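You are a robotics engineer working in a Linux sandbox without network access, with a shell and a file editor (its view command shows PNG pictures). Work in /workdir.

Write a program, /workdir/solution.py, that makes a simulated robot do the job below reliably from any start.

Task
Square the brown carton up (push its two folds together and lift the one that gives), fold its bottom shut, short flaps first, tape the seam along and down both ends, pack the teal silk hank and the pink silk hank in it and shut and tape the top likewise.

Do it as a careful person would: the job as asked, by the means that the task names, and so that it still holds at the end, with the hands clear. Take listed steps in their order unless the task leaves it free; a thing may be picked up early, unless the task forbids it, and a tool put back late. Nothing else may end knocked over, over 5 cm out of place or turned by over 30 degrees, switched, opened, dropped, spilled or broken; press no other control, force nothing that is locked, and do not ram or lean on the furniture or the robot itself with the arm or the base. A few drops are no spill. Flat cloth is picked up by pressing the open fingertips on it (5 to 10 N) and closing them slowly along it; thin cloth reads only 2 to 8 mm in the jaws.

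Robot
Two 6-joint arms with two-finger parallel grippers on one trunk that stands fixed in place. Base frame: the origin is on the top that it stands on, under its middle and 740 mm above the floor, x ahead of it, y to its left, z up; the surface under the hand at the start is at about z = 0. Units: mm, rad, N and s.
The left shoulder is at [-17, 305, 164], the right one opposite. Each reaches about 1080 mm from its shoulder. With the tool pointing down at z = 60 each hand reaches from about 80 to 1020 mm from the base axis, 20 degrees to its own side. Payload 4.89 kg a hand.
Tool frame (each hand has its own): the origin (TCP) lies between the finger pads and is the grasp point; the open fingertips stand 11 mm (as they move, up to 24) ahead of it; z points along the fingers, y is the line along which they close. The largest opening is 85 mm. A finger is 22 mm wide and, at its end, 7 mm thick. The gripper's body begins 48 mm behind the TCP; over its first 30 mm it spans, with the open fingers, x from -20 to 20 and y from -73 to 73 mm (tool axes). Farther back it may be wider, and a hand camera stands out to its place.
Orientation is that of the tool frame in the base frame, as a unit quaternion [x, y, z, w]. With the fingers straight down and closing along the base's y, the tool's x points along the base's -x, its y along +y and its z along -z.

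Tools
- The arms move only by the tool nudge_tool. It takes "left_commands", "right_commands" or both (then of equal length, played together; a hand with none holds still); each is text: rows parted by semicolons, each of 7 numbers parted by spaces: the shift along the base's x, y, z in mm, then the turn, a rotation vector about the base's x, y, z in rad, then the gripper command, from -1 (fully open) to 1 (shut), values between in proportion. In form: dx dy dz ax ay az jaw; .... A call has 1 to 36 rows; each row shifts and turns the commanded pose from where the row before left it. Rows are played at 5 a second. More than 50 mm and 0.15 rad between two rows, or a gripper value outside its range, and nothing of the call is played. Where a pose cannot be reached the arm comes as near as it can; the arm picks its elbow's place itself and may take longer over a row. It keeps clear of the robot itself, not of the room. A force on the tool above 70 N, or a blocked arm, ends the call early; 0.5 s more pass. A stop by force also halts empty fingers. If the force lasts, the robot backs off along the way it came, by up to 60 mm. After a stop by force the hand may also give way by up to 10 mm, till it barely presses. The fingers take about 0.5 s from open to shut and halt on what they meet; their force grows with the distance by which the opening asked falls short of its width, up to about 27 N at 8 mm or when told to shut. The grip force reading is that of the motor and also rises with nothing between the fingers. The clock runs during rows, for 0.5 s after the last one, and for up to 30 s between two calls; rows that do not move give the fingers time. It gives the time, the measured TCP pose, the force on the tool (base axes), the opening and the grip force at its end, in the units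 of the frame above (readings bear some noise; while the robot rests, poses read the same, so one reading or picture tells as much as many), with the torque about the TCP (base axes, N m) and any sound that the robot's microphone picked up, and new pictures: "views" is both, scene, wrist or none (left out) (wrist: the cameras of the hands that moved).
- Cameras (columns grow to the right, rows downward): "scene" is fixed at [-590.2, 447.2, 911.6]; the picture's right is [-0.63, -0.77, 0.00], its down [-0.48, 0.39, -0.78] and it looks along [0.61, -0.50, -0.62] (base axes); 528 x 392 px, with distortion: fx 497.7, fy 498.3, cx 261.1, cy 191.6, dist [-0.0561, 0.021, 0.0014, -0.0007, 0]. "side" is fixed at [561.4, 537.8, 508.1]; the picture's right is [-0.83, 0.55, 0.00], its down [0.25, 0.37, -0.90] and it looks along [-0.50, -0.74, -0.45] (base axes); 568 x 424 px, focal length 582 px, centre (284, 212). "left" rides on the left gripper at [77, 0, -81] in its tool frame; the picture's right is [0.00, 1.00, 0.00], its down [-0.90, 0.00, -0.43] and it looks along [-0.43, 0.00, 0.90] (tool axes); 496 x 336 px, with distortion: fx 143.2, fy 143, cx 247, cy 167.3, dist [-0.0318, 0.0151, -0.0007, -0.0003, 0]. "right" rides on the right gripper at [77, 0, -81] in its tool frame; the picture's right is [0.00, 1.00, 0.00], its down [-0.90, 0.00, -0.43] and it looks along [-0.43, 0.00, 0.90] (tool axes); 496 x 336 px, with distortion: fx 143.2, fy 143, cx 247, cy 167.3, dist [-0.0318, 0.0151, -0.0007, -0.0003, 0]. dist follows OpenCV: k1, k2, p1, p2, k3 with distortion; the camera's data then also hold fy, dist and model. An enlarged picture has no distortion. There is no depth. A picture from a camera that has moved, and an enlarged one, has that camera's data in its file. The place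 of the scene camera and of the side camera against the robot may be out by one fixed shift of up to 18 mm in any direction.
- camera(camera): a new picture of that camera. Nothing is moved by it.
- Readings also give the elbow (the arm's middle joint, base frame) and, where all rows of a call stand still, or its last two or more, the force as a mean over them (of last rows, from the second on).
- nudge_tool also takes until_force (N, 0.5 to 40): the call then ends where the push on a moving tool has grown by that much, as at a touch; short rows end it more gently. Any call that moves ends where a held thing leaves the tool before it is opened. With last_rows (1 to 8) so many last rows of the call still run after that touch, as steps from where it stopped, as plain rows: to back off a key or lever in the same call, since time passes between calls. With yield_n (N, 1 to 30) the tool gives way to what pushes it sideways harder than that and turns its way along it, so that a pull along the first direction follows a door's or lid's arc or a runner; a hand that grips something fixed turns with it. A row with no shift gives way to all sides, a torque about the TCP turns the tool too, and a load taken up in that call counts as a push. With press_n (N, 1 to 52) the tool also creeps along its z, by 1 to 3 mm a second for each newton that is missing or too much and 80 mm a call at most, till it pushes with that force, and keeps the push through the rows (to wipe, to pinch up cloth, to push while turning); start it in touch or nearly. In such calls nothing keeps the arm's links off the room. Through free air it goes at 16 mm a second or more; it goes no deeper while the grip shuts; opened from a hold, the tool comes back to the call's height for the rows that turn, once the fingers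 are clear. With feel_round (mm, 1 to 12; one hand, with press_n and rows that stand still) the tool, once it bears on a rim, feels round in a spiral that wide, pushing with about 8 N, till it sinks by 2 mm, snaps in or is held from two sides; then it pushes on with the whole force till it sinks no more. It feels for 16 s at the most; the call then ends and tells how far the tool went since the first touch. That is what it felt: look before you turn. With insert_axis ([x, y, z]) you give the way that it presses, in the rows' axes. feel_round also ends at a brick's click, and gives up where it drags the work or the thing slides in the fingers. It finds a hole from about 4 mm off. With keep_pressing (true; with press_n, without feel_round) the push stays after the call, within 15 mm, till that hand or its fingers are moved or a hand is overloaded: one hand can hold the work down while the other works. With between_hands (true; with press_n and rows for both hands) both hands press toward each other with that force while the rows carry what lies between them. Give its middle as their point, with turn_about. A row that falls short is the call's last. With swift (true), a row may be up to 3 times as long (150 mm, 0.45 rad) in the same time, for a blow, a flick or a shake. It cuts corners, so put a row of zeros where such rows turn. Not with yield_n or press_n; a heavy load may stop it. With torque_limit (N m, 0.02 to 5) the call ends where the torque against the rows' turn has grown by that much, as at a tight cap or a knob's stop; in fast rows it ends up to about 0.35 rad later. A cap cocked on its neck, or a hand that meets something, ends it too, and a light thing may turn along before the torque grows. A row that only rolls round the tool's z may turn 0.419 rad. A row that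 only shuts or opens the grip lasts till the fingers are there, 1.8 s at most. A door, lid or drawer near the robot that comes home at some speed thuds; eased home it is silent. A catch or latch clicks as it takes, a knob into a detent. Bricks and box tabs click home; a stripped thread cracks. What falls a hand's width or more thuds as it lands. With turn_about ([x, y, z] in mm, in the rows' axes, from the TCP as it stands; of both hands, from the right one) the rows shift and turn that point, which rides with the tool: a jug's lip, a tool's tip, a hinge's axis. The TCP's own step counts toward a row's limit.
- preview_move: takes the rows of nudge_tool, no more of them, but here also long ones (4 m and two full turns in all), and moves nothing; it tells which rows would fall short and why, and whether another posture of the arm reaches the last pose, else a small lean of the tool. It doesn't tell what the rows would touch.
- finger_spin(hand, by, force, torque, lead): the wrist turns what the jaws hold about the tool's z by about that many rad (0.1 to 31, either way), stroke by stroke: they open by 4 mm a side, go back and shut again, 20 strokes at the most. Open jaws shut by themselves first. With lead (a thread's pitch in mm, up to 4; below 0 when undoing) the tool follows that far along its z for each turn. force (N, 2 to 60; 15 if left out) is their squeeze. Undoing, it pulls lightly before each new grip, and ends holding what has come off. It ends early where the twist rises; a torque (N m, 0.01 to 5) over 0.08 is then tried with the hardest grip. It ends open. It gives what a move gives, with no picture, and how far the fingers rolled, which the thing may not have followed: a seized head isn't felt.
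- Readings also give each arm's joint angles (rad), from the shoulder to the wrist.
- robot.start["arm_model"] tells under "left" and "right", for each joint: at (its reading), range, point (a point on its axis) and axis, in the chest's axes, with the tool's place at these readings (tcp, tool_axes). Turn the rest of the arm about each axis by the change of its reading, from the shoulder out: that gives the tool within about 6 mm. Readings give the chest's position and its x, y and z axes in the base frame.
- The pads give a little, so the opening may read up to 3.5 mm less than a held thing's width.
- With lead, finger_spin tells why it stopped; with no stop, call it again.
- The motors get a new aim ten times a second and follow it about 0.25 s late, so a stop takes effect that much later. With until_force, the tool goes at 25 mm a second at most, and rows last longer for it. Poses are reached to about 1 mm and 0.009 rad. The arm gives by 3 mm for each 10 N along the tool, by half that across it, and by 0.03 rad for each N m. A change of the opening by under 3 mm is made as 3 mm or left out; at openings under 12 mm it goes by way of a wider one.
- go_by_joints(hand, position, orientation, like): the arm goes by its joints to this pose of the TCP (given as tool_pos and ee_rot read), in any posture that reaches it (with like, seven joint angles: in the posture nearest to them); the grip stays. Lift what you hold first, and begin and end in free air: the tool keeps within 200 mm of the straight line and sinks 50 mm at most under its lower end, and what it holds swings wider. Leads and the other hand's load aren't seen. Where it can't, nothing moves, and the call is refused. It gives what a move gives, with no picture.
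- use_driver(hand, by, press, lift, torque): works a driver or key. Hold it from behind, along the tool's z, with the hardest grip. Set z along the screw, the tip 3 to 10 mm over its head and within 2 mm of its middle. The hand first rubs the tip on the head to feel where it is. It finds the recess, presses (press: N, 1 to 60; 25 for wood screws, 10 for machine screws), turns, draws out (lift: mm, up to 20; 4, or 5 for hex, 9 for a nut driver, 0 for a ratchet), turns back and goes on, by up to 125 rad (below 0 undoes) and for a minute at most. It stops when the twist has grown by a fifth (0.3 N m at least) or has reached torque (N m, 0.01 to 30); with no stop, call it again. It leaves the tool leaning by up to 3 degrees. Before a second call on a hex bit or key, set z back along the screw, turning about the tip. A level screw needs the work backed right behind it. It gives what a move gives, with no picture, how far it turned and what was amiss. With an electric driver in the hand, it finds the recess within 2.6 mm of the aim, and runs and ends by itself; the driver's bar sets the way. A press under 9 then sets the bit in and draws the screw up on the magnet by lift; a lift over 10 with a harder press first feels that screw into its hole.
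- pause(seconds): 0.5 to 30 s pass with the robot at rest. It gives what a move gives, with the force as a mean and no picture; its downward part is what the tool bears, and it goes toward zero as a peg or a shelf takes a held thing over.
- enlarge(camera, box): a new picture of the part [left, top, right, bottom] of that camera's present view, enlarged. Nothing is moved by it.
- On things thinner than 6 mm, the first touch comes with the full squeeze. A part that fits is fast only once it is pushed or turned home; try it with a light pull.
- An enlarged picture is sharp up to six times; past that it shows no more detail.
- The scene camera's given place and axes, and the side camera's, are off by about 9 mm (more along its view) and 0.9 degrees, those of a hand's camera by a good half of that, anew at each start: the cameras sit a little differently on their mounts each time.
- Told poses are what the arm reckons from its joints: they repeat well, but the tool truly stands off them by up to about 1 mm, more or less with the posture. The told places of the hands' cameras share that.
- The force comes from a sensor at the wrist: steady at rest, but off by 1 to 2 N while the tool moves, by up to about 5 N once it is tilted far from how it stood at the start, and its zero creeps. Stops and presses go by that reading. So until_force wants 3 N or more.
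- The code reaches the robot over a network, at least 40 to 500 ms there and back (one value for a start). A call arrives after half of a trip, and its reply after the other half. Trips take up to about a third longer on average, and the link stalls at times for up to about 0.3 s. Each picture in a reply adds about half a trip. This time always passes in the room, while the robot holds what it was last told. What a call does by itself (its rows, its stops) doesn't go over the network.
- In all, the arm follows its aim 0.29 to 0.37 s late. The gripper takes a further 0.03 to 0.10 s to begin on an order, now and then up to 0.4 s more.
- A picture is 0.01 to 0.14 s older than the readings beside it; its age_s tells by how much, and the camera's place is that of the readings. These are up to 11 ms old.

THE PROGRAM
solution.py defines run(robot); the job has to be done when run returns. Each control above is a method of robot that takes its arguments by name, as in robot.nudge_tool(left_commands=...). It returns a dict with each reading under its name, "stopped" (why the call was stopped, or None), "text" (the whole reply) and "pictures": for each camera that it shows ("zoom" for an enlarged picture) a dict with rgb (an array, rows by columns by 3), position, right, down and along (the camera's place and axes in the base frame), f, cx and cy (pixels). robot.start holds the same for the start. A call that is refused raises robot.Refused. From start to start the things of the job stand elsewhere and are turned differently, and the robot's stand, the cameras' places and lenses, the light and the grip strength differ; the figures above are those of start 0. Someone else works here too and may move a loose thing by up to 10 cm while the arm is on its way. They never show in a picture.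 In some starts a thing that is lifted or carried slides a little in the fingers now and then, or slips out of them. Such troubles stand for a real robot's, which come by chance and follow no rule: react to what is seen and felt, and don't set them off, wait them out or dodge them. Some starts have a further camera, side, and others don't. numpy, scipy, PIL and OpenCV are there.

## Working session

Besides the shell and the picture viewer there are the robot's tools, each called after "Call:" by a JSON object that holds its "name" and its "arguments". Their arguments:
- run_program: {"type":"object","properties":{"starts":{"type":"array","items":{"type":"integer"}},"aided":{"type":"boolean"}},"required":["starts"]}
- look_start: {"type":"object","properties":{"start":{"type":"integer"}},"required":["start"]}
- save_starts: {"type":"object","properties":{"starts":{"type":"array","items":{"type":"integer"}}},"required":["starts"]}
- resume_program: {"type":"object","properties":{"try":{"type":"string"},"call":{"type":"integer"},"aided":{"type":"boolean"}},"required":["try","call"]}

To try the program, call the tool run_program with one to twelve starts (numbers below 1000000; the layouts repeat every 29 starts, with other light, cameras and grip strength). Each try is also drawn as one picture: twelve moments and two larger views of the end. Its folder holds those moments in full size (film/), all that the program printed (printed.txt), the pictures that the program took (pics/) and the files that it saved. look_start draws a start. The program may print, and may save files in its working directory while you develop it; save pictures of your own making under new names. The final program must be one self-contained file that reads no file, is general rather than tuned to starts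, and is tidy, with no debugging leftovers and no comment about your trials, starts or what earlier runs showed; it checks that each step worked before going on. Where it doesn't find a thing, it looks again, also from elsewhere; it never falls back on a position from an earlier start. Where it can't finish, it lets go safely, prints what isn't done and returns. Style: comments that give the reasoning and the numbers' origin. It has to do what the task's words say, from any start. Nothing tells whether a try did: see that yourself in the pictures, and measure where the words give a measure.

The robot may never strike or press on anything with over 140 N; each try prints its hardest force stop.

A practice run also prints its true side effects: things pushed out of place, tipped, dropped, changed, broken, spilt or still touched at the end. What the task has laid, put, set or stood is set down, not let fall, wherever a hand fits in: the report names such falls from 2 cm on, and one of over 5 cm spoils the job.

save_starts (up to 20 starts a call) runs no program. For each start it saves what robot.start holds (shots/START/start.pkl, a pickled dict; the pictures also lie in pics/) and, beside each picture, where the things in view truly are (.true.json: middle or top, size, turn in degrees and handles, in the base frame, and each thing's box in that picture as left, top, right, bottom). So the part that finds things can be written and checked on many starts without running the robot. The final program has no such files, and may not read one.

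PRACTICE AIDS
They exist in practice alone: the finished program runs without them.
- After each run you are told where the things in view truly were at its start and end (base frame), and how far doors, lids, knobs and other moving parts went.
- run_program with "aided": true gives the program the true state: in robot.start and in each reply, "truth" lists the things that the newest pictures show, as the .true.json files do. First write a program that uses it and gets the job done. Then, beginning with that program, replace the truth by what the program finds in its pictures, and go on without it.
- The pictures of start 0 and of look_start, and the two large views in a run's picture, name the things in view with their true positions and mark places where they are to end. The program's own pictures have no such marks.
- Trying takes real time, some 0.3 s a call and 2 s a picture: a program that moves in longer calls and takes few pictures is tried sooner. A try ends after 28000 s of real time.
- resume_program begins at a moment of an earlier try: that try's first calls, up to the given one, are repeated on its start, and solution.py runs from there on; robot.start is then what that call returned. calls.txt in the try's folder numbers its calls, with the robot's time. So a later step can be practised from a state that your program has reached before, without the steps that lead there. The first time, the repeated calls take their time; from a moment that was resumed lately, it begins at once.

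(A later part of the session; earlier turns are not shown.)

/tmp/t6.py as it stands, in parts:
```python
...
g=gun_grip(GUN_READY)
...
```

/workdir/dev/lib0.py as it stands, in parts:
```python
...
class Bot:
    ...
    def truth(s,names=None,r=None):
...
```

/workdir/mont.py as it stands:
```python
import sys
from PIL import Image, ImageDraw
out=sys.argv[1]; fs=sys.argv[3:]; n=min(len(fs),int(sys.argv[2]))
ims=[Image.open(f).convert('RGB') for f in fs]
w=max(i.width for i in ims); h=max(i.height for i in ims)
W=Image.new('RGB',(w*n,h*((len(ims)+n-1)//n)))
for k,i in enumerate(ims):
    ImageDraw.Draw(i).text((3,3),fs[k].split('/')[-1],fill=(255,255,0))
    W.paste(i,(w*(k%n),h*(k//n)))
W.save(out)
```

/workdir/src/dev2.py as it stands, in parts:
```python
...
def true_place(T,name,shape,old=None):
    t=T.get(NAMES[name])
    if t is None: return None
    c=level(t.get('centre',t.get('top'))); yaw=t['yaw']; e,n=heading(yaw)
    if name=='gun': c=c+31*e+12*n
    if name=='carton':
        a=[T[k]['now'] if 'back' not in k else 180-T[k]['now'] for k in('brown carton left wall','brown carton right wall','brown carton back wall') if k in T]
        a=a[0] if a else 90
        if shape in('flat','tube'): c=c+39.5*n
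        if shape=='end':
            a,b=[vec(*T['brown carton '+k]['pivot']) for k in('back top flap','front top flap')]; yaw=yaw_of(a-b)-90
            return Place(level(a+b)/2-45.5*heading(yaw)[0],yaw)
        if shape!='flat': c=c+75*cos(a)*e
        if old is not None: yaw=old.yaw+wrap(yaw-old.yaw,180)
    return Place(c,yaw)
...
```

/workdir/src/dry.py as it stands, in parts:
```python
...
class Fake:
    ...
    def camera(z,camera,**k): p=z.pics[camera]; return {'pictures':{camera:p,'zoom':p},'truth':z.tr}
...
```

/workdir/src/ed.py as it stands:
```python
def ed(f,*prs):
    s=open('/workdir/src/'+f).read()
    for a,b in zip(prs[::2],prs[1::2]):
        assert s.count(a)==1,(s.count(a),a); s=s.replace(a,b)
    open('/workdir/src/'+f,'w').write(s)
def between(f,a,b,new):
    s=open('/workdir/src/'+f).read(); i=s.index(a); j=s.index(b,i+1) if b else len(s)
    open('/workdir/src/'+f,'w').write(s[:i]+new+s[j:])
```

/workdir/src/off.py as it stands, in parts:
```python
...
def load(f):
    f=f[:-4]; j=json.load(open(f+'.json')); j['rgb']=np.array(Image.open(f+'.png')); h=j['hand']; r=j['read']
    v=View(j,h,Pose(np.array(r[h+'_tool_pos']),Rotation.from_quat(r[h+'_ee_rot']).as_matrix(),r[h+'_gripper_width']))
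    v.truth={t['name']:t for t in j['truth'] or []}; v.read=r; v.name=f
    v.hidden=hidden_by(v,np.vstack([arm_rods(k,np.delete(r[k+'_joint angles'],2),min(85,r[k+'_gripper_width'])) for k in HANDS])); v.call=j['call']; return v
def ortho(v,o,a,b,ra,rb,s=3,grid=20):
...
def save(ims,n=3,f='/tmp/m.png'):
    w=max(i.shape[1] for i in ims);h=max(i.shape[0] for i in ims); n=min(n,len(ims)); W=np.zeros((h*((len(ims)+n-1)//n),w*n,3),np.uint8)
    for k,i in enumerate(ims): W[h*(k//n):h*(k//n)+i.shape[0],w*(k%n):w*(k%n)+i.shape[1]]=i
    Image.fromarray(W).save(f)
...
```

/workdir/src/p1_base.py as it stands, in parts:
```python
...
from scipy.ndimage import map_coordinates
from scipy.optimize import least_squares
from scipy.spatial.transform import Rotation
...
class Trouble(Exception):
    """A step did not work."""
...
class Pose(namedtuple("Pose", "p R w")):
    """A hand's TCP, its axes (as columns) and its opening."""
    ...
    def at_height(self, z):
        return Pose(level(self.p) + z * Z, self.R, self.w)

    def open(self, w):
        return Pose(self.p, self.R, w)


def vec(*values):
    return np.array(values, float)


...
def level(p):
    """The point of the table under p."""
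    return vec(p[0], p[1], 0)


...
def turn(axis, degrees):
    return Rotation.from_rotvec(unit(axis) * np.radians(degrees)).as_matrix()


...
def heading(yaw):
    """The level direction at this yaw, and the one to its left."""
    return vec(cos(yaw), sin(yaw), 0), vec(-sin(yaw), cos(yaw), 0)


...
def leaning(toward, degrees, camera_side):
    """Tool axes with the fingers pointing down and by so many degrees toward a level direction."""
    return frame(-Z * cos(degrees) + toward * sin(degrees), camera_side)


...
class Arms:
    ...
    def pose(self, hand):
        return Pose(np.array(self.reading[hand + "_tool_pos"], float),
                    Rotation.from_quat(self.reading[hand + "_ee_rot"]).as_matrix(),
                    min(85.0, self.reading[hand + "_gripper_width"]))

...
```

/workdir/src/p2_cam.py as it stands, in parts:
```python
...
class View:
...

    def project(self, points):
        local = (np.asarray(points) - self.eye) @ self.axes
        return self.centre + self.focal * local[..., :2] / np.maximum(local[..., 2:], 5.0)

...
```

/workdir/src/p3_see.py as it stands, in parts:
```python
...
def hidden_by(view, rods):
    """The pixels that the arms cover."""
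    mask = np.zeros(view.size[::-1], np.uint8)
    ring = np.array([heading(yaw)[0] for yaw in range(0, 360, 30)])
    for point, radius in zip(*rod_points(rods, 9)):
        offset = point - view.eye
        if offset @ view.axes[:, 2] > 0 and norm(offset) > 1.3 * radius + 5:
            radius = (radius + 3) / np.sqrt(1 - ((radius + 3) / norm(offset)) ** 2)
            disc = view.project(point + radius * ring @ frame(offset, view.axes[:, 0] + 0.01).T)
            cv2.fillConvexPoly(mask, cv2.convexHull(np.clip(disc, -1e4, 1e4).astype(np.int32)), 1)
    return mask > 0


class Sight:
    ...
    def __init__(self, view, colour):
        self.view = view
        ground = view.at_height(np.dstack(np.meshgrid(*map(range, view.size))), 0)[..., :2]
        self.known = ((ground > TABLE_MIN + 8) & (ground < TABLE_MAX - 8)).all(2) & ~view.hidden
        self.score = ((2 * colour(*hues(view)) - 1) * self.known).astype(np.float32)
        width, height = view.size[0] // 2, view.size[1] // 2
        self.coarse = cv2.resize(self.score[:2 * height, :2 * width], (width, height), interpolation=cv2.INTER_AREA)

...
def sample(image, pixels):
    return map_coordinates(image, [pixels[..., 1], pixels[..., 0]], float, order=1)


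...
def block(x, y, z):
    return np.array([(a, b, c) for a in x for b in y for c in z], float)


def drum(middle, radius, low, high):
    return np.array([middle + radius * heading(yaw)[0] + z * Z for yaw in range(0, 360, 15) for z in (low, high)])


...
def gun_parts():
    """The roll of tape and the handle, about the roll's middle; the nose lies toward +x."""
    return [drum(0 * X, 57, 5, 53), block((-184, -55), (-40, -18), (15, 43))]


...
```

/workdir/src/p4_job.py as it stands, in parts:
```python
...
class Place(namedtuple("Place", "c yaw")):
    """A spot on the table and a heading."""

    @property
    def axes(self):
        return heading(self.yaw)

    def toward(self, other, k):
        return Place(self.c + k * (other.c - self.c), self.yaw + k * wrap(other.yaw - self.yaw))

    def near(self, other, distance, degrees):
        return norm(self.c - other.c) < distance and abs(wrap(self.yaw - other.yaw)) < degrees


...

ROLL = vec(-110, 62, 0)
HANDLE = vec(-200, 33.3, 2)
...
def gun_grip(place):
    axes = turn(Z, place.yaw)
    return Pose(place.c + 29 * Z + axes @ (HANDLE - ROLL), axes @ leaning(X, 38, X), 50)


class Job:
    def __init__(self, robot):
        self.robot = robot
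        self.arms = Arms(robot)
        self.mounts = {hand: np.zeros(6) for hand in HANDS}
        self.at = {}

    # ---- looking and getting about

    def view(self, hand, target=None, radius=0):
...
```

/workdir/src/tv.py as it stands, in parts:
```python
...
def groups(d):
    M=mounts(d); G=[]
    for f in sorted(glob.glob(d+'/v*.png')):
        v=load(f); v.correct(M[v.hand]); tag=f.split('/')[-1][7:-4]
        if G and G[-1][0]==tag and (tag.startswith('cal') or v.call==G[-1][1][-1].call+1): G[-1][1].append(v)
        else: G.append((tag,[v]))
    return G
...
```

```bash
cd /workdir && ls runs | tail -8; ls runs/054_start4 runs/055_start4; python3 mont.py /tmp/m.png 4 runs/054_start4/v*held*.png runs/055_start4/v*held*.png; cat src/dry.py; nproc
```

```text
050_start3
050_start4
051_start4
052_start3
052_start4
053_start4
054_start4
055_start4
runs/054_start4:
calls.txt
film
film.png
last.pkl
pics
printed.txt
solution.py
state_folded.txt
state_gun.txt
state_taped.txt
v001_l_cal-.json
v001_l_cal-.png
v002_r_cal-.json
v002_r_cal-.png
v003_l_cal-.json
v003_l_cal-.png
v004_r_cal-.json
v004_r_cal-.png
v005_l_cal-.json
v005_l_cal-.png
v006_r_cal-.json
v006_r_cal-.png
v007_l_cal-.json
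v007_l_cal-.png
v008_r_cal-.json
v008_r_cal-.png
v009_l_cal-.json
v009_l_cal-.png
v010_r_cal-.json
v010_r_cal-.png
v011_l_cal-.json
v011_l_cal-.png
v012_r_cal-.json
v012_r_cal-.png
v013_l_leaflet-.json
v013_l_leaflet-.png
v014_r_leaflet-.json
v014_r_leaflet-.png
v015_l_leaflet-.json
v015_l_leaflet-.png
v016_r_leaflet-.json
v016_r_leaflet-.png
v017_l_carton-flat.json
v017_l_carton-flat.png
v018_l_carton-flat.json
v018_l_carton-flat.png
v019_l_carton-flat.json
v019_l_carton-flat.png
v020_r_carton-flat.json
v020_r_carton-flat.png
v021_l_carton-flat.json
v021_l_carton-flat.png
v022_r_carton-flat.json
v022_r_carton-flat.png
v023_l_carton-tube.json
v023_l_carton-tube.png
v024_r_carton-tube.json
v024_r_carton-tube.png
v025_l_carton-open.json
v025_l_carton-open.png
v026_r_carton-open.json
v026_r_carton-open.png
v027_l_carton-open.json
v027_l_carton-open.png
v028_r_carton-open.json
v028_r_carton-open.png
v029_l_carton-short.json
v029_l_carton-short.png
v030_r_carton-short.json
v030_r_carton-short.png
v031_l_carton-long.json
v031_l_carton-long.png
v032_r_carton-long.json
v032_r_carton-long.png
v033_r_gun-.json
v033_r_gun-.png
v034_r_gun-.json
v034_r_gun-.png
v035_r_gun-.json
v035_r_gun-.png
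v036_l_carton-long.json
v036_l_carton-long.png
v037_r_held-0.json
v037_r_held-0.png
v038_r_held-1.json
v038_r_held-1.png
v039_r_held-2.json
v039_r_held-2.png
v040_l_held-2.json
v040_l_held-2.png
v041_r_held-3.json
v041_r_held-3.png
v042_r_gun-.json
v042_r_gun-.png
v043_l_carton-taped.json
v043_l_carton-taped.png
v044_r_carton-taped.json
v044_r_carton-taped.png
v045_l_carton-taped.json
v045_l_carton-taped.png
v046_r_carton-taped.json
v046_r_carton-taped.png
v047_l_carton-end.json
v047_l_carton-end.png
v048_r_carton-end.json
v048_r_carton-end.png

runs/055_start4:
calls.txt
film
film.png
last.pkl
pics
printed.txt
solution.py
state_taped.txt
state_up.txt
v001_r_gun-.json
v001_r_gun-.png
v002_l_carton-long.json
v002_l_carton-long.png
v003_r_held-0.json
v003_r_held-0.png
v004_r_held-1.json
v004_r_held-1.png
v005_r_held-2.json
v005_r_held-2.png
v006_l_held-2.json
v006_l_held-2.png
v007_r_held-3.json
v007_r_held-3.png
v008_r_gun-.json
v008_r_gun-.png
v009_l_carton-taped.json
v009_l_carton-taped.png
v010_r_carton-taped.json
v010_r_carton-taped.png
v011_l_carton-taped.json
v011_l_carton-taped.png
v012_r_carton-taped.json
v012_r_carton-taped.png
v013_l_carton-end.json
v013_l_carton-end.png
v014_r_carton-end.json
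v014_r_carton-end.png
v015_l_carton-up.json
v015_l_carton-up.png
v016_r_carton-up.json
v016_r_carton-up.png
import pickle,sys,runpy,numpy as np,glob,json,os
from scipy.spatial.transform import Rotation as Rot
s=sys.argv[1]
os.makedirs('/tmp/dry',exist_ok=True); os.chdir('/tmp/dry')
G=runpy.run_path('/workdir/solution.py')
class Fake:
    Refused=ValueError
    def __init__(z):
        z.start=pickle.load(open(f'/workdir/shots/{s}/start.pkl','rb'))
        z.start['truth']=list({t['name']:t for f in glob.glob(f'/workdir/shots/{s}/pics/*.true.json') for t in json.load(open(f))['things']}.values())
        z.pics=z.start['pictures']; z.tr=z.start['truth']; z.s=dict(z.start)
        if len(sys.argv)>2:
            d=glob.glob(f'/workdir/runs/{sys.argv[2]}*')[0]; r,T=pickle.load(open(d+'/last.pkl','rb')); z.s.update(r); z.tr=z.s['truth']=list(T.values()); z.start=z.s
        z.s['text']='t:'; z.s['stopped']=None
    def nudge_tool(z,**k):
        z.s=dict(z.s)
        for h in('left','right'):
            n=0
            rows=list(filter(None,k.get(h+'_commands','').split(';')))
            for r in rows[:(len(rows)+1)//2] if 'until_force' in k else rows:
                m=3 if k.get('swift') else 1
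                r=np.array(r.split(),float); assert np.linalg.norm(r[:3])<=50*m and np.linalg.norm(r[3:6])<=.15*m; n+=1
                z.s[h+'_tool_pos']=np.array(z.s[h+'_tool_pos'])+r[:3]; z.s[h+'_ee_rot']=(Rot.from_rotvec(r[3:6])*Rot.from_quat(z.s[h+'_ee_rot'])).as_quat(); z.s[h+'_gripper_width']=max(22,42.5*(1-r[6]))
            if n:
                N=n; q=G['inverse'](h,G['Pose'](z.s[h+'_tool_pos'],Rot.from_quat(z.s[h+'_ee_rot']).as_matrix(),0)); z.s[h+'_joint angles']=np.insert(q,2,0)
        z.s['t']+=N*.2+.8; z.s['stopped']='as was asked' if 'until_force' in k else None
        return z.s
    def pause(z,**k): return z.s
    def camera(z,camera,**k): p=z.pics[camera]; return {'pictures':{camera:p,'zoom':p},'truth':z.tr}
    enlarge=camera
G['run'](Fake())
2
```

View /workdir/start0/pics/000_scene.png

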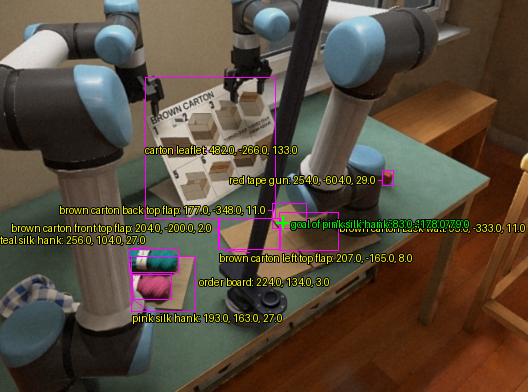

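View /tmp/m.png

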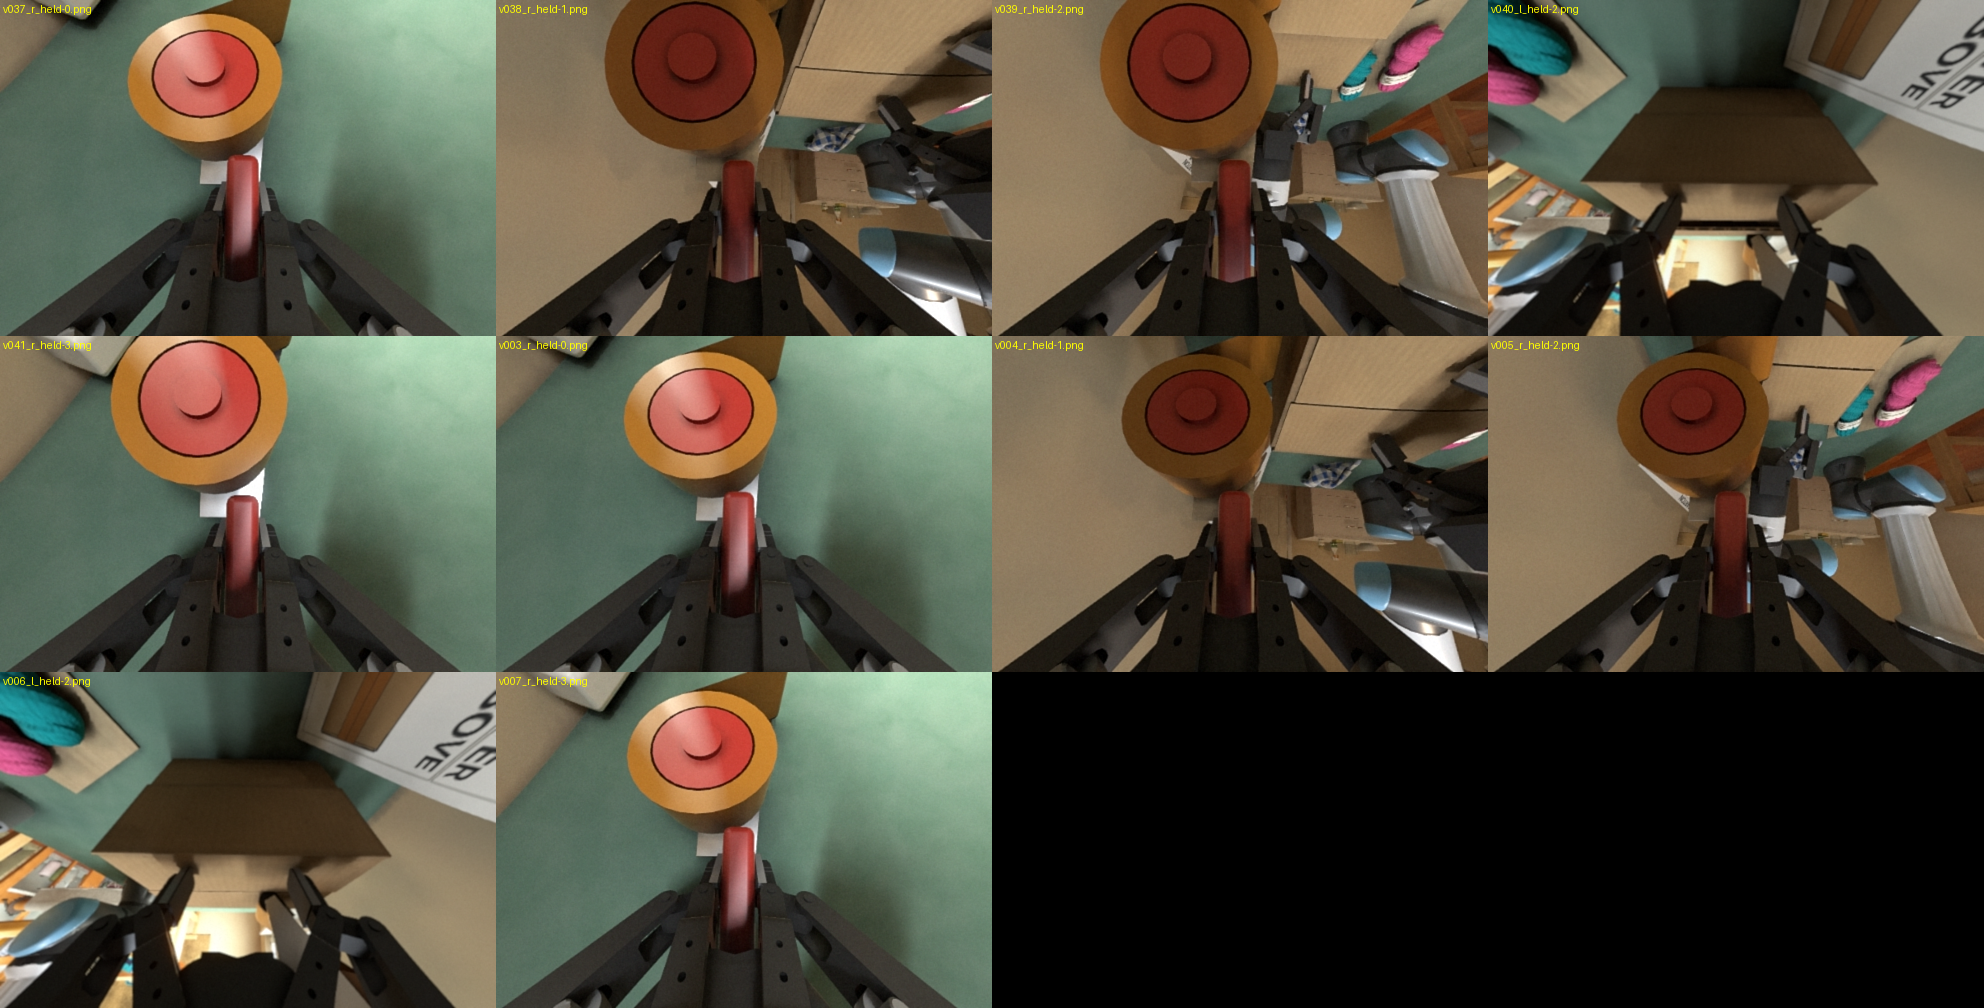

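```bash
cd /workdir && grep -v '^ *$' runs/054_start4/printed.txt | cut -c1-170 | tail -42; python3 -c "
import json
j=json.load(open('runs/054_start4/v038_r_held-1.json'))
for t in j['truth']:
    if 'gun' in t['name'] or 'tape' in t['name']: print(t)
j=json.load(open('runs/054_start4/v035_r_gun-.json'))
for t in j['truth']:
    print(t)
"
```

```text
    clamp l e[-1.3  2.1 -0.3] F[-2.6 10.8  2.6] w70.8 r e[ 0.8 -3.3  0.4] F[ 5.4 -8.9 -0.4] w70.8
  [81 140s] carton open [ 433.1 -121.2] -72 lw=90 Ftf=1 ('ins', 433, -121, 161, -72, None)
    clamp l e[-0.7  3.1 -1.4] F[-4.2 11.5  0. ] w70.4 r e[ 0.9 -3.1  0.6] F[  5.  -11.2  -0.3] w69.6
  [90 158s] carton open [459.8   6. ] 0 lbf=8 rbf=6 lw=89 Ftf=1 ('ins', 459, 6, 161, 0, None)
    short l e[0.1 0.  0.4] F[2.3 1.1 2.5] w30.4 r e[-0.2 -0.1  0.8] F[-2.  -0.2  3.3] w30.0
  [99 180s] carton short [460.6   6. ] 1 lbf=88 lw=89 rbf=87 btf=1 ('ins', 459, 6, 161, 1, None)
    long30 l e[0.3 1.5 0.5] F[0.1 5.6 1.7] w30.0 r e[-0.  -2.4  0.5] F[ 1.  -5.7 -0.3] w30.0
    long l e[0.8 0.7 4.3] F[-0.8  3.  12. ] w30.4 r e[ 0.7 -1.1  4.4] F[-0.4 -2.1  8.3] w30.0
  [108 197s] carton long [461.8   5. ] 1 Fbf=46 bbf=46 lbf=88 rbf=88 lw=89 ('ins', 460, 5, 161, 1, None)
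# folded 108    choice (35, (135, 24))
  [111 203s] gun  [ 147.2 -557.5] -1 bbf=46 lbf=88 Fbf=46 lw=89 ('ins', 460, 5, 161, 1, None) ('gun', 116, -569, 29, -1, 0)
   touch -2.2
    press [-0.14, 0.03, 0.09] l e[ 0.1  0.1 -0.1] F[ 0.6 -1.4  2.1] w85.0 r e[ 0.3 -0.4  4.5] F[ 0.2  1.6 16.8] w70.4
    stop#115 row 5 (right hand): LEFTed 
    stop#117 row 3 (right hand): LEFTed 
  [119 219s] gun  [ 507.9 -447. ] -70 bbf=46 lbf=88 Fbf=46 lw=89 ('ins', 460, 5, 161, 1, None) ('gun', 486, -422, 29, -70, 0)
# gun 119   [123 229s] gun  [ 507.9 -447. ] -70 Fbf=46 bbf=46 lbf=88 lw=89 ('ins', 460, 5, 161, 1, None) ('gun', 486, -422, 29, -70, 0)
  [124 229s] carton long [461.8   5. ] 1 Fbf=46 bbf=46 lbf=88 rbf=88 lw=89 ('ins', 460, 5, 161, 1, None) ('gun', 486, -422, 29, -70, 0)
    hold l e[ 0.8 -0.4  6.1] F[ 1.9 -0.4 13.3] w57.2 r e[-0.1 -0.4 -0.7] F[-0.2  1.   1.7] w52.0
  [130 241s] air Fbf=90 bbf=90 lbf=90 rbf=90 lw=89 Ftf=1 ('ins', 459, 5, 161, 1, None) ('gun', 638, -4, 261, -74, 74)
    air l e[ 0.8 -0.3  6.1] F[ 1.6 -0.4 13.2] w57.2 r e[0. 0. 0.] F[ 1.1  2.1 -4.2] w22.0
    wall l e[ 0.7 -0.3  6.1] F[ 1.5 -0.3 12.9] w57.2 r e[ 1.4 -0.5  0.5] F[ 4.9  2.7 -4. ] w22.0
    up l e[ 0.7 -0.4  6.1] F[ 1.3 -0.3 13.2] w57.6 r e[0.4 0.1 0.2] F[ 2.9  2.4 -3.7] w22.0
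    corner l e[ 0.7 -0.4  6.1] F[ 1.3 -0.3 13. ] w57.2 r e[0.1 0.2 0.2] F[ 1.   2.6 -3.8] w22.0
    half l e[ 0.7 -0.4  6.1] F[ 1.4 -0.1 13.3] w57.6 r e[ 0.  -0.3 -0.5] F[ 1.3  2.6 -3.7] w22.0
    side l e[0.  0.3 6.6] F[-1.3 -1.6 19.7] w81.2 r e[ 0.2 -0.9  0.8] F[ 1.   2.3 -1. ] w22.0
  [139 258s] side bbf=90 rbf=90 lbf=90 Fbf=82 lw=88 btf=1 ('ins', 459, 7, 161, 1, None) ('gun', 530, -6, 330, -71, 74)
    end l e[-0.1  0.5  6.5] F[-1.9 -0.5 19.4] w81.2 r e[-0.3 -0.8  0.8] F[-0.6  3.7  1.4] w22.0
    wall2 l e[-0.1  0.5  6.5] F[-1.8 -0.4 19.5] w81.2 r e[-0.4 -0.8 -0.4] F[-1.2  3.7 -3.1] w22.0
    down l e[-0.1  0.5  6.5] F[-2.  -0.7 19.8] w81.2 r e[-0.4 -1.1 -0.5] F[ 1.1  3.1 -4.1] w22.0
    cut l e[1.1 0.2 6.4] F[ 1.9 -2.4 17.2] w81.2 r e[-2.7 -0.7 -0.9] F[-6.3  3.5 -3.7] w22.0
    put l e[0.8 0.4 6.4] F[ 1.1 -1.4 17.5] w81.2 r e[0.3 0.  0.1] F[-0.9  0.2 -1.1] w22.0
    stop#149 row 3 (left hand): LEFTed p
  [151 286s] gun  [ 519.9 -446. ] -70 bbf=53 Fbf=52 rbf=88 lbf=88 lw=88 btf=1 ('ins', 464, 5, 161, 3, None) ('gun', 498, -421, 29, -70, 0)
  [155 291s] carton taped [466.1   5.1] 3 bbf=53 Fbf=52 lbf=88 lw=88 rbf=88 btf=1 ('ins', 464, 5, 161, 3, None)
# taped 155   [159 296s] carton taped [466.1   5.1] 3 bbf=53 Fbf=52 btf=1 rbf=88 lbf=88 lw=88 ('ins', 464, 5, 161, 3, None)
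    clamp l e[ 0.8  2.5 -0.2] F[-1.6 11.9  2.2] w71.2 r e[ 1.6 -3.4  0.2] F[  2.  -10.5   0.8] w70.0
    stop#164 row 4 (right hand): LEFTed 
  [171 317s] carton end [421.    6.1] 89 bbf=52 Fbf=52 rbf=87 lbf=87 lw=90 ('ins', 421, 6, 114, 89, None)
    stop#172 row 8 (right hand): the force on the tool passed its limit at 70
    >>#172 ['the right wrist leant on something, up to 43 N']
EXC Trouble('the robot stopped: stopped in row 8 (right hand): the force on the tool passed its limit at 70 N (the readings are from after the stop); the commanded pose i
{'name': 'red tape gun', 'centre': [638.0, -4.0, 261.0], 'size': [307.0, 125.0, 58.0], 'yaw': -74.0, 'tilt': 74, 'foot_top_z': [102.0, 421.0], 'handles': [[613.0, 21.0, 350.0]]}
{'name': 'brown carton', 'centre': [461.0, -71.0, 122.0], 'size': [220.0, 91.0, 4.0], 'yaw': 1.0, 'tilt': 90, 'foot_top_z': [76.0, 167.0]}
{'name': 'teal silk hank', 'centre': [232.0, 165.0, 27.0], 'size': [130.0, 48.0, 42.0], 'yaw': -63.0, 'tilt': 0, 'foot_top_z': [6.0, 48.0]}
{'name': 'brown carton inside', 'top': [460.0, 5.0, 161.0], 'size': [208.0, 138.0], 'yaw': 1.0}
{'name': 'pink silk hank', 'centre': [156.0, 126.0, 27.0], 'size': [130.0, 48.0, 43.0], 'yaw': -63.0, 'tilt': 0, 'foot_top_z': [6.0, 49.0]}
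{'name': 'brown carton front bottom flap', 'centre': [460.0, -44.0, 194.0], 'handles': [[424.0, -23.0, 215.0]], 'moves': 'turns', 'axis': [-1.0, -0.01, 0.0], 'pivot': [461.0, -71.0, 167.0], 'now': 45.7, 'shut_open': [90.0, 0.0]}
{'name': 'brown carton back bottom flap', 'centre': [462.0, 55.0, 194.0], 'handles': [[498.0, 34.0, 215.0]], 'moves': 'turns', 'axis': [1.0, 0.01, 0.0], 'pivot': [462.0, 82.0, 167.0], 'now': 45.7, 'shut_open': [90.0, 0.0]}
{'name': 'brown carton left bottom flap', 'centre': [388.0, 4.0, 165.0], 'handles': [[418.0, 27.0, 166.0]], 'moves': 'turns', 'axis': [0.01, 1.0, 0.0], 'pivot': [349.0, 4.0, 163.0], 'now': 88.1, 'shut_open': [90.0, 0.0]}
{'name': 'red tape gun', 'centre': [486.0, -422.0, 29.0], 'size': [307.0, 125.0, 58.0], 'yaw': -70.0, 'tilt': 0, 'foot_top_z': [0.0, 58.0], 'handles': [[437.0, -340.0, 29.0]]}
{'name': 'brown carton back wall', 'centre': [462.0, 82.0, 122.0], 'moves': 'turns', 'axis': [0.0, 0.0, 1.0], 'pivot': [572.0, 82.0, 122.0], 'now': 91.4, 'shut_open': [90.0, 0.0]}
{'name': 'brown carton left wall', 'centre': [349.0, 4.0, 122.0], 'moves': 'turns', 'axis': [0.0, 0.0, 1.0], 'pivot': [352.0, 79.0, 122.0], 'now': 88.6, 'shut_open': [90.0, 0.0]}
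{'name': 'brown carton front top flap', 'centre': [461.0, -71.0, 38.0], 'handles': [[461.0, -71.0, 8.0]], 'moves': 'turns', 'axis': [1.0, 0.01, 0.0], 'pivot': [461.0, -71.0, 76.0], 'now': 0.4, 'shut_open': [90.0, 0.0]}
{'name': 'brown carton back top flap', 'centre': [462.0, 82.0, 38.0], 'handles': [[462.0, 82.0, 8.0]], 'moves': 'turns', 'axis': [-1.0, -0.01, 0.0], 'pivot': [462.0, 82.0, 76.0], 'now': 0.5, 'shut_open': [90.0, 0.0]}
{'name': 'brown carton left top flap', 'centre': [350.0, 4.0, 42.0], 'handles': [[350.0, 4.0, 12.0]], 'moves': 'turns', 'axis': [-0.01, -1.0, 0.0], 'pivot': [349.0, 4.0, 80.0], 'now': 0.3, 'shut_open': [90.0, 0.0]}
{'name': 'order board', 'centre': [194.0, 145.0, 3.0], 'size': [170.0, 200.0, 6.0], 'yaw': -153.0, 'tilt': 0, 'foot_top_z': [0.0, 6.0]}
{'name': 'carton leaflet', 'centre': [626.0, 324.0, 133.0], 'size': [420.0, 193.0, 265.0], 'yaw': -91.0, 'tilt': 0, 'foot_top_z': [0.0, 265.0]}
```

```bash
cd /workdir/src && grep -v '^ *$' ../runs/055_start4/printed.txt | cut -c1-150 | head -18; cat > /tmp/r1.py <<'E'
exec(open('/workdir/src/tv.py').read().split("if __name__")[0])
from scipy.optimize import minimize
def dark(v):
    r=np.log(v.rgb[...,0].astype(np.float32)+8); return cv2.morphologyEx(cv2.GaussianBlur(r,(0,0),0.6),cv2.MORPH_BLACKHAT,np.ones((7,7),np.uint8))
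V=[]
for d in('054_start4','055_start4'):
    for tag,G in groups('/workdir/runs/'+d):
        if tag in('gun-','held-0'): V+=G
C=np.array([heading(a)[0] for a in range(0,360,4)])
def pts(v,p):
    t=v.truth['red tape gun']; e,n=heading(t['yaw']); return level(t['centre'])+p[0]*e+p[1]*n+p[2]*Z+p[3]*C
p=vec(31,12,54,39)
for s in(6,3,1.5,0.7):
    D=[cv2.GaussianBlur(dark(v),(0,0),s) for v in V]
    p=minimize(lambda p:-sum(sample(d,v.project(pts(v,p))).mean() for v,d in zip(V,D)),p,method='Powell').x; print(s,p)
for v,d in zip(V,D):
    r=minimize(lambda q:-sample(d,v.project(pts(v,np.r_[q,p[2:]]))).mean(),p[:2],method='Nelder-Mead'); print(v.name[-24:],r.x,r.fun,v.eye[2].round())
ims=[]
for v,z in((V[1],54),(V[2],54),(V[4],54),(V[4],42),(V[4],3),(V[1],3)):
    t=v.truth['red tape gun']; e,n=heading(t['yaw']); ims.append(ortho(v,level(t['centre'])+z*Z,e,n,(-170,170),(-75,75),2.2))
save(ims,2)
E
python3 /tmp/r1.py
```

```text
  [5 230s] gun  [ 507.9 -447. ] -70 Fbf=46 bbf=46 lbf=88 lw=89 ('ins', 460, 5, 161, 1, None) ('gun', 486, -422, 29, -70, 0)
  [6 230s] carton long [461.8   5. ] 1 Fbf=46 bbf=46 lbf=88 rbf=88 lw=89 ('ins', 460, 5, 161, 1, None) ('gun', 486, -422, 29, -70, 0)
    hold l e[ 0.8 -0.5  7.2] F[ 1.9 -0.6 15.4] w66.0 r e[-0.6 -0.4  0.3] F[-0.5  0.4  1.5] w52.0
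  [12 241s] air Fbf=90 bbf=90 lbf=90 rbf=90 lw=89 Ftf=1 ('ins', 460, 5, 161, 1, None) ('gun', 637, 4, 259, -45, 85)
    air l e[ 0.8 -0.4  7.1] F[ 1.7 -0.9 15.7] w66.0 r e[-0.2 -0.9  0.5] F[ 0.8  2.2 -3.5] w22.0
    wall l e[ 0.7 -0.4  7.1] F[ 1.5 -0.8 15.8] w66.0 r e[ 0.7 -0.7  1.2] F[ 6.1  2.4 -4. ] w22.0
    up l e[ 0.7 -0.4  7.1] F[ 1.6 -0.2 15.8] w66.0 r e[ 0.7 -0.7  1.7] F[ 5.   2.5 -3.9] w22.0
    corner l e[ 0.7 -0.4  7.1] F[ 1.4 -0.1 15.9] w66.0 r e[-1.3 -0.9  1.5] F[ 1.6  3.1 -3.7] w22.0
    half l e[ 0.7 -0.4  7.1] F[ 1.6 -0.4 15.9] w66.0 r e[-0.3 -1.2  0.7] F[ 1.1  2.1 -4. ] w22.0
    stop#17 row 3 (left hand): LEFTed p
    side l e[ 0.  -0.5  6.6] F[-2.8 -1.9 17.2] w80.8 r e[-0.2 -0.3  0.5] F[1.4 2.3 2.7] w22.0
  [22 259s] side bbf=90 rbf=90 lbf=90 Fbf=90 lw=89 btf=2 Ftf=-1 ('ins', 459, 7, 161, 1, None) ('gun', 530, 2, 326, -47, 85)
    end l e[ 0.6 -0.8  6.1] F[-1.9 -1.5 16.8] w82.0 r e[-0.4 -0.8  0.6] F[2.5 3.6 2.5] w22.0
    wall2 l e[ 0.7 -0.8  6.1] F[-1.5 -1.4 16.5] w82.0 r e[-1.  -0.3 -1.9] F[-1.4  3.8 -3.7] w22.0
    down l e[ 0.7 -0.7  6.2] F[-1.7 -1.5 16.9] w82.0 r e[-0.7 -0.5 -1.4] F[-1.6  3.4 -2.3] w22.0
    cut l e[ 2.2 -0.3  6.4] F[ 1.4 -0.9 15.5] w82.0 r e[-2.3 -0.8 -1.6] F[-5.1  2.3 -3.9] w22.0
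    put l e[ 1.9 -0.3  6.4] F[ 1.8 -1.2 15.5] w82.0 r e[-0.1 -0.6  0.3] F[-1.3  0.6  2.8] w22.0
    stop#32 row 3 (left hand): LEFTed p
6 [35.75  8.98 55.69 35.95]
3 [36.69  9.25 54.93 36.43]
1.5 [36.73  9.26 54.97 36.48]
0.7 [36.77  9.23 54.95 36.53]
s/054_start4/v033_r_gun- [37.    8.56] -0.2850082985863712 238.0
s/054_start4/v034_r_gun- [37.82  9.43] -0.21803943227744327 297.0
s/054_start4/v035_r_gun- [36.81  8.91] -0.3077041715079848 206.0
054_start4/v037_r_held-0 [36.64  9.12] -0.6258273626848746 137.0
s/054_start4/v042_r_gun- [36.7   9.08] -0.2268399146609917 258.0
s/055_start4/v001_r_gun- [37.07  9.14] -0.30622490188577545 208.0
055_start4/v003_r_held-0 [36.85  9.64] -0.6239148108992553 138.0
s/055_start4/v008_r_gun- [36.5   8.87] -0.23093297408565397 257.0
```

View /tmp/m.png

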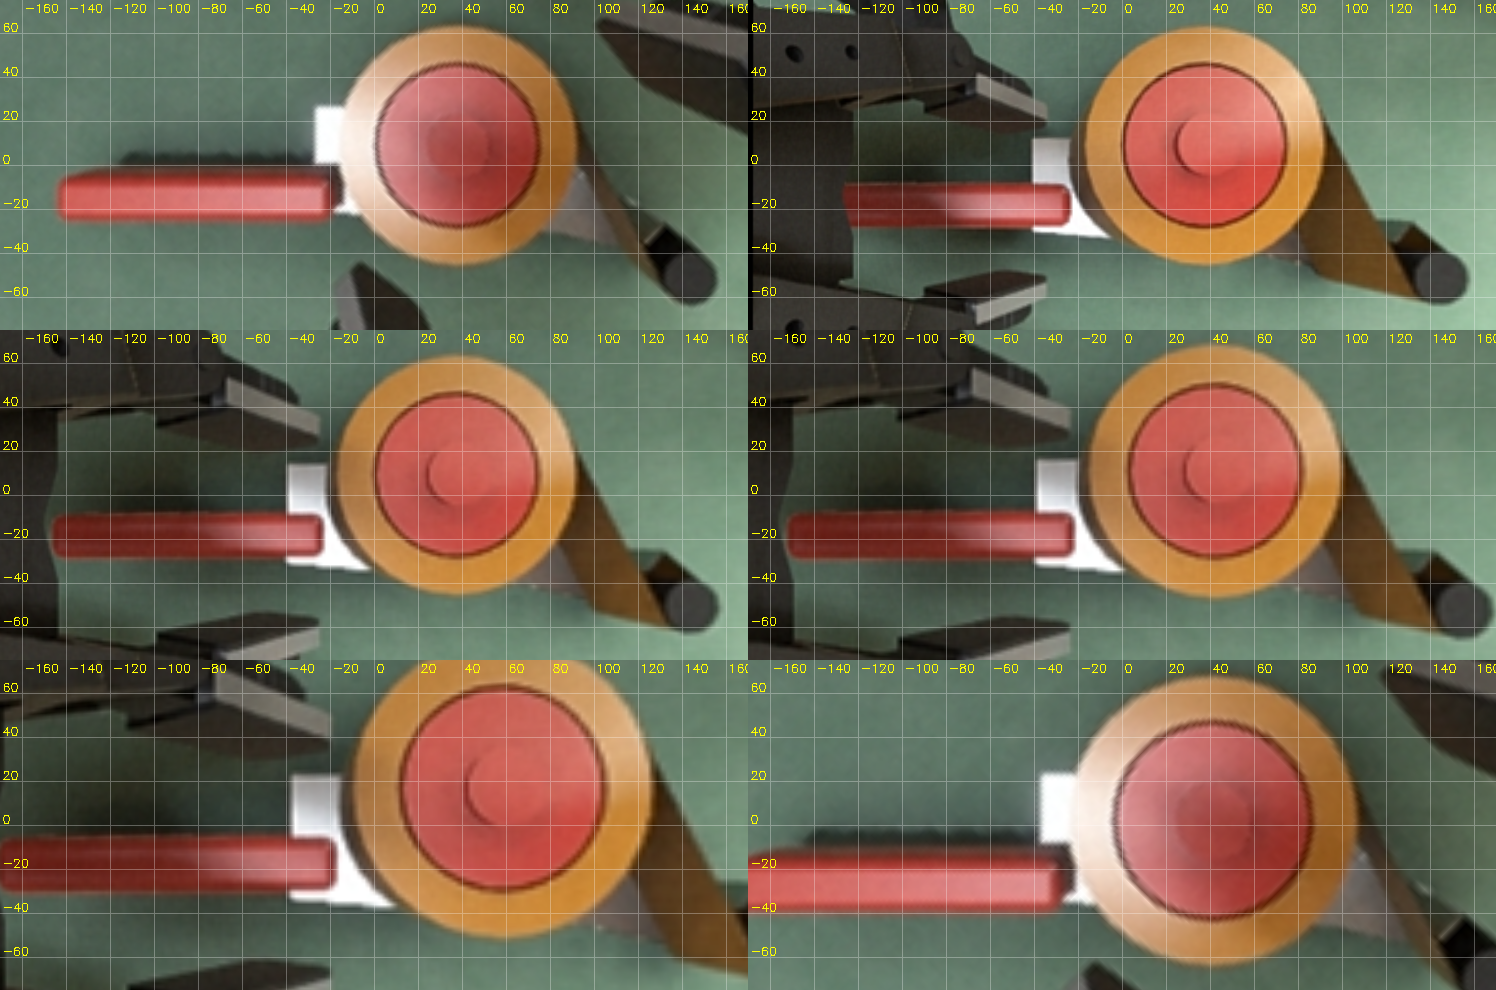

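```bash
cd /workdir/src && cat > /tmp/e1.py <<'E'
import sys; sys.path.insert(0,'/workdir/src')
from ed import *
ed('p3_see.py','''    return mask > 0
''','''    # The camera's own gripper is too near for that. Its links and palm lie within 78 of the
    # tool's axis and over 24 behind the TCP, in a plane 20 toward the camera.
    eye, rays = (view.eye - view.pose.p) @ view.pose.R, view.rays(view.pixels) @ view.pose.R
    crossing = eye + rays * (20 - eye[0]) / np.minimum(rays[..., :1], -1e-3)
    return (mask > 0) | (crossing[..., 2] < -24) & (abs(crossing[..., 1]) < 78)
''','view.at_height(np.dstack(np.meshgrid(*map(range, view.size))), 0)','view.at_height(view.pixels, 0)',
'''[drum(0 * X, 57, 5, 53), block((-184, -55), (-40, -18), (15, 43))]''','''[drum(0 * X, 53.8, 6, 54), block((-189, -58), (-36.5, -15.5), (16, 42))]''')
ed('p2_cam.py','''    def project(self''','''    @property
    def pixels(self):
        return np.dstack(np.meshgrid(*map(range, self.size)))

    def project(self''')
ed('dev2.py','c+31*e+12*n','c+36.8*e+9.2*n')
open('p3_see.py','a').write('''

# ---- The gun in the hand

# The gun's own axes: x toward the nose, z along the roller (up, as it lies), from the roller's middle.
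ROLL = vec(-104.2, 59.2, 0)
RING = ROLL + 26 * Z + 36.5 * np.array([heading(yaw)[0] for yaw in range(0, 360, 4)])  # the roll's black core
GUN_GRIP = vec(-200, 33.3, 2, 38)  # the TCP on the handle, and the fingers' lean toward the nose


def dark_lines(view):
    red = cv2.GaussianBlur(np.log(view.rgb[..., 0] + np.float32(8)), (0, 0), 0.6)
    return np.minimum(cv2.morphologyEx(red, cv2.MORPH_BLACKHAT, np.ones((7, 7), np.uint8)), 0.8)


def grip_on_gun(view):
    """Where the fingers hold the gun now, as in GUN_GRIP. Between the flat pads it can slide two
    ways and pivot; all three show in the ellipse that the roll's black core makes in the picture."""
    lines = dark_lines(view)

    def lightness(grip, image):
        return -sample(image, view.project(view.pose.p + (RING - grip[:3]) @ leaning(X, grip[3], X) @ view.pose.R.T)).mean()

    blurred = [cv2.GaussianBlur(lines, (0, 0), size) for size in (3, 1.5, 0.7)]
    starts = [GUN_GRIP + (along, 0, up, pivot) for along in range(-24, 25, 8) for up in range(-16, 17, 8)
              for pivot in range(-24, 25, 4)]
    fits = []
    for grip in sorted(starts, key=lambda grip: lightness(grip, blurred[0]))[:3]:
        for image in blurred:
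            fit = minimize(lightness, grip, image, "Nelder-Mead", tol=0.02,
                           options={"initial_simplex": grip + np.vstack([np.zeros(4), 2 * np.eye(4)])})
            grip = fit.x
        fits.append(fit)
    best = min(fits, key=lambda fit: fit.fun)
    print('   grip', best.x.round(1), round(best.fun, 2))
    if best.fun > -0.15:
        raise Trouble("the gun sits badly in the fingers")
    return best.x
''')
ed('p1_base.py','import least_squares','import least_squares, minimize')
between('p4_job.py','ROLL = vec','class Job','''def gun_grip(place, grip=GUN_GRIP):
    axes = turn(Z, place.yaw)
    return Pose(place.c + 29 * Z + axes @ (grip[:3] - ROLL), axes @ leaning(X, grip[3], X), 50)


''')
E
python3 /tmp/e1.py; cat > /tmp/r2.py <<'E'
exec(open('/workdir/src/tv.py').read().split("if __name__")[0])
for d in('054_start4','055_start4'):
    for tag,G in groups('/workdir/runs/'+d):
        if tag.startswith('held'):
            v=G[0]; t=time.time(); g=grip_on_gun(v); T=v.truth['red tape gun']
            A=v.pose.R@leaning(X,g[3],X).T; o=v.pose.p-A@g[:3]
            print('      %.2fs'%(time.time()-t),tag,'centre err',o+A@vec(-141,50,0)-T['centre'],'tilt',round(np.degrees(np.arccos(abs(A[2,2]))),1),T['tilt'],'roller',o, 'foot',T['foot_top_z'])
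E
python3 /tmp/r2.py; python3 tv.py 054,052 'gun|flat|cal'
```

```text
   grip [-200.2   33.     1.8   37.9] -0.61
      0.12s held-0 centre err [-0.17  0.21  0.03] tilt 0.1 0 roller [ 488.19 -571.39   28.87] foot [0.0, 58.0]
   grip [-197.4   32.3    4.1   27.5] -0.71
      0.14s held-1 centre err [-0.    0.03  0.8 ] tilt 74.0 74 roller [600.14 -43.76 122.64] foot [102.0, 421.0]
   grip [-197.4   31.7    4.2   28. ] -0.73
      0.14s held-2 centre err [ 0.74 -0.67  0.49] tilt 74.2 74 roller [493.51 -45.91 191.01] foot [169.0, 491.0]
   grip [-198.3   33.     4.9   28.5] -0.72
      0.13s held-3 centre err [-0.38  0.33 -0.79] tilt 9.3 9 roller [ 498.52 -571.56   71.8 ] foot [-4.0, 103.0]
   grip [-199.8   32.     1.9   38.2] -0.6
      0.11s held-0 centre err [0.39 0.3  0.21] tilt 0.2 0 roller [ 487.33 -571.3    28.75] foot [0.0, 58.0]
   grip [-199.5   32.1    1.5   38.7] -0.58
      0.11s held-1 centre err [ 0.81 -1.    1.11] tilt 85.0 85 roller [599.87  -9.85 115.97] foot [99.0, 419.0]
   grip [-199.6   32.     1.7   38.2] -0.61
      0.12s held-2 centre err [ 0.17 -0.65  1.05] tilt 84.6 85 roller [492.8  -12.7  182.87] foot [166.0, 487.0]
   grip [-201.    33.1    2.2   39.1] -0.58
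      0.12s held-3 centre err [-0.52  0.12  0.42] tilt 1.6 1 roller [ 500.23 -575.42   36.43] foot [8.0, 73.0]
052_start3: leaflet [-4.1, -2.2, -0.1] 0.68 0.4 1.3s | gun [-0.2, -0.9, 1.0] 0.91 0.7 1.7s | teal [0.6, 1.9, 0.6] 0.75 1.4 1.1s | pink [1.0, 1.0, 1.7] 0.76 1.4 1.2s | flat [1.9, 0.8, -0.2] 0.95 0.5 1.1s | flat [4.4, 1.6, 0.0] 0.70 0.5 0.2s | flat [1.1, 0.3, -0.4] 0.98 0.6 0.0s | flat [-2.3, -3.7, 0.5] 0.33 0.9 0.3s | 
052_start4: leaflet [-4.1, -2.7, -0.4] 0.75 0.3 1.3s | gun [-1.7, -1.9, 0.3] 0.92 0.7 1.5s | teal [0.1, 0.1, 0.0] 0.78 1.4 1.1s | pink [-0.0, -0.1, -0.0] 0.78 1.5 1.2s | flat [-1.2, -4.7, -0.4] 0.95 0.4 1.0s | flat [-56.3, -140.1, -1.5] 0.75 0.4 0.2s | flat [0.4, -1.0, 0.2] 0.99 0.5 0.0s | flat [-0.1, -2.1, -0.5] 0.99 0.5 0.0s | flat [-0.8, -1.7, -0.2] 0.99 0.6 0.0s | flat [2.0, -4.5, -0.2] 0.20 0.8 0.3s | 
054_start4: leaflet [-4.1, -2.6, -0.4] 0.75 0.3 1.2s | gun [-1.5, -1.9, 0.2] 0.92 0.7 1.7s | teal [0.0, 0.1, 0.1] 0.76 1.4 1.2s | pink [-0.1, -0.1, 0.2] 0.77 1.5 1.2s | flat [-1.3, -4.7, -0.5] 0.94 0.4 0.9s | flat [-56.2, -140.8, -1.5] 0.70 0.5 0.2s | flat [1.6, -2.2, -0.7] 0.97 0.6 0.0s | flat [0.7, -1.8, -0.7] 0.94 0.4 0.1s | flat [-4.2, 0.8, 1.3] 0.30 0.8 0.3s | gun [-0.2, 0.2, 0.8] 0.89 1.0 0.1s | gun [2.6, -0.5, 1.5] 0.84 0.9 0.1s | gun [1.2, -0.3, 1.5] 0.85 0.8 0.1s | gun [1.2, 0.3, 1.4] 0.89 1.0 0.1s | 
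```

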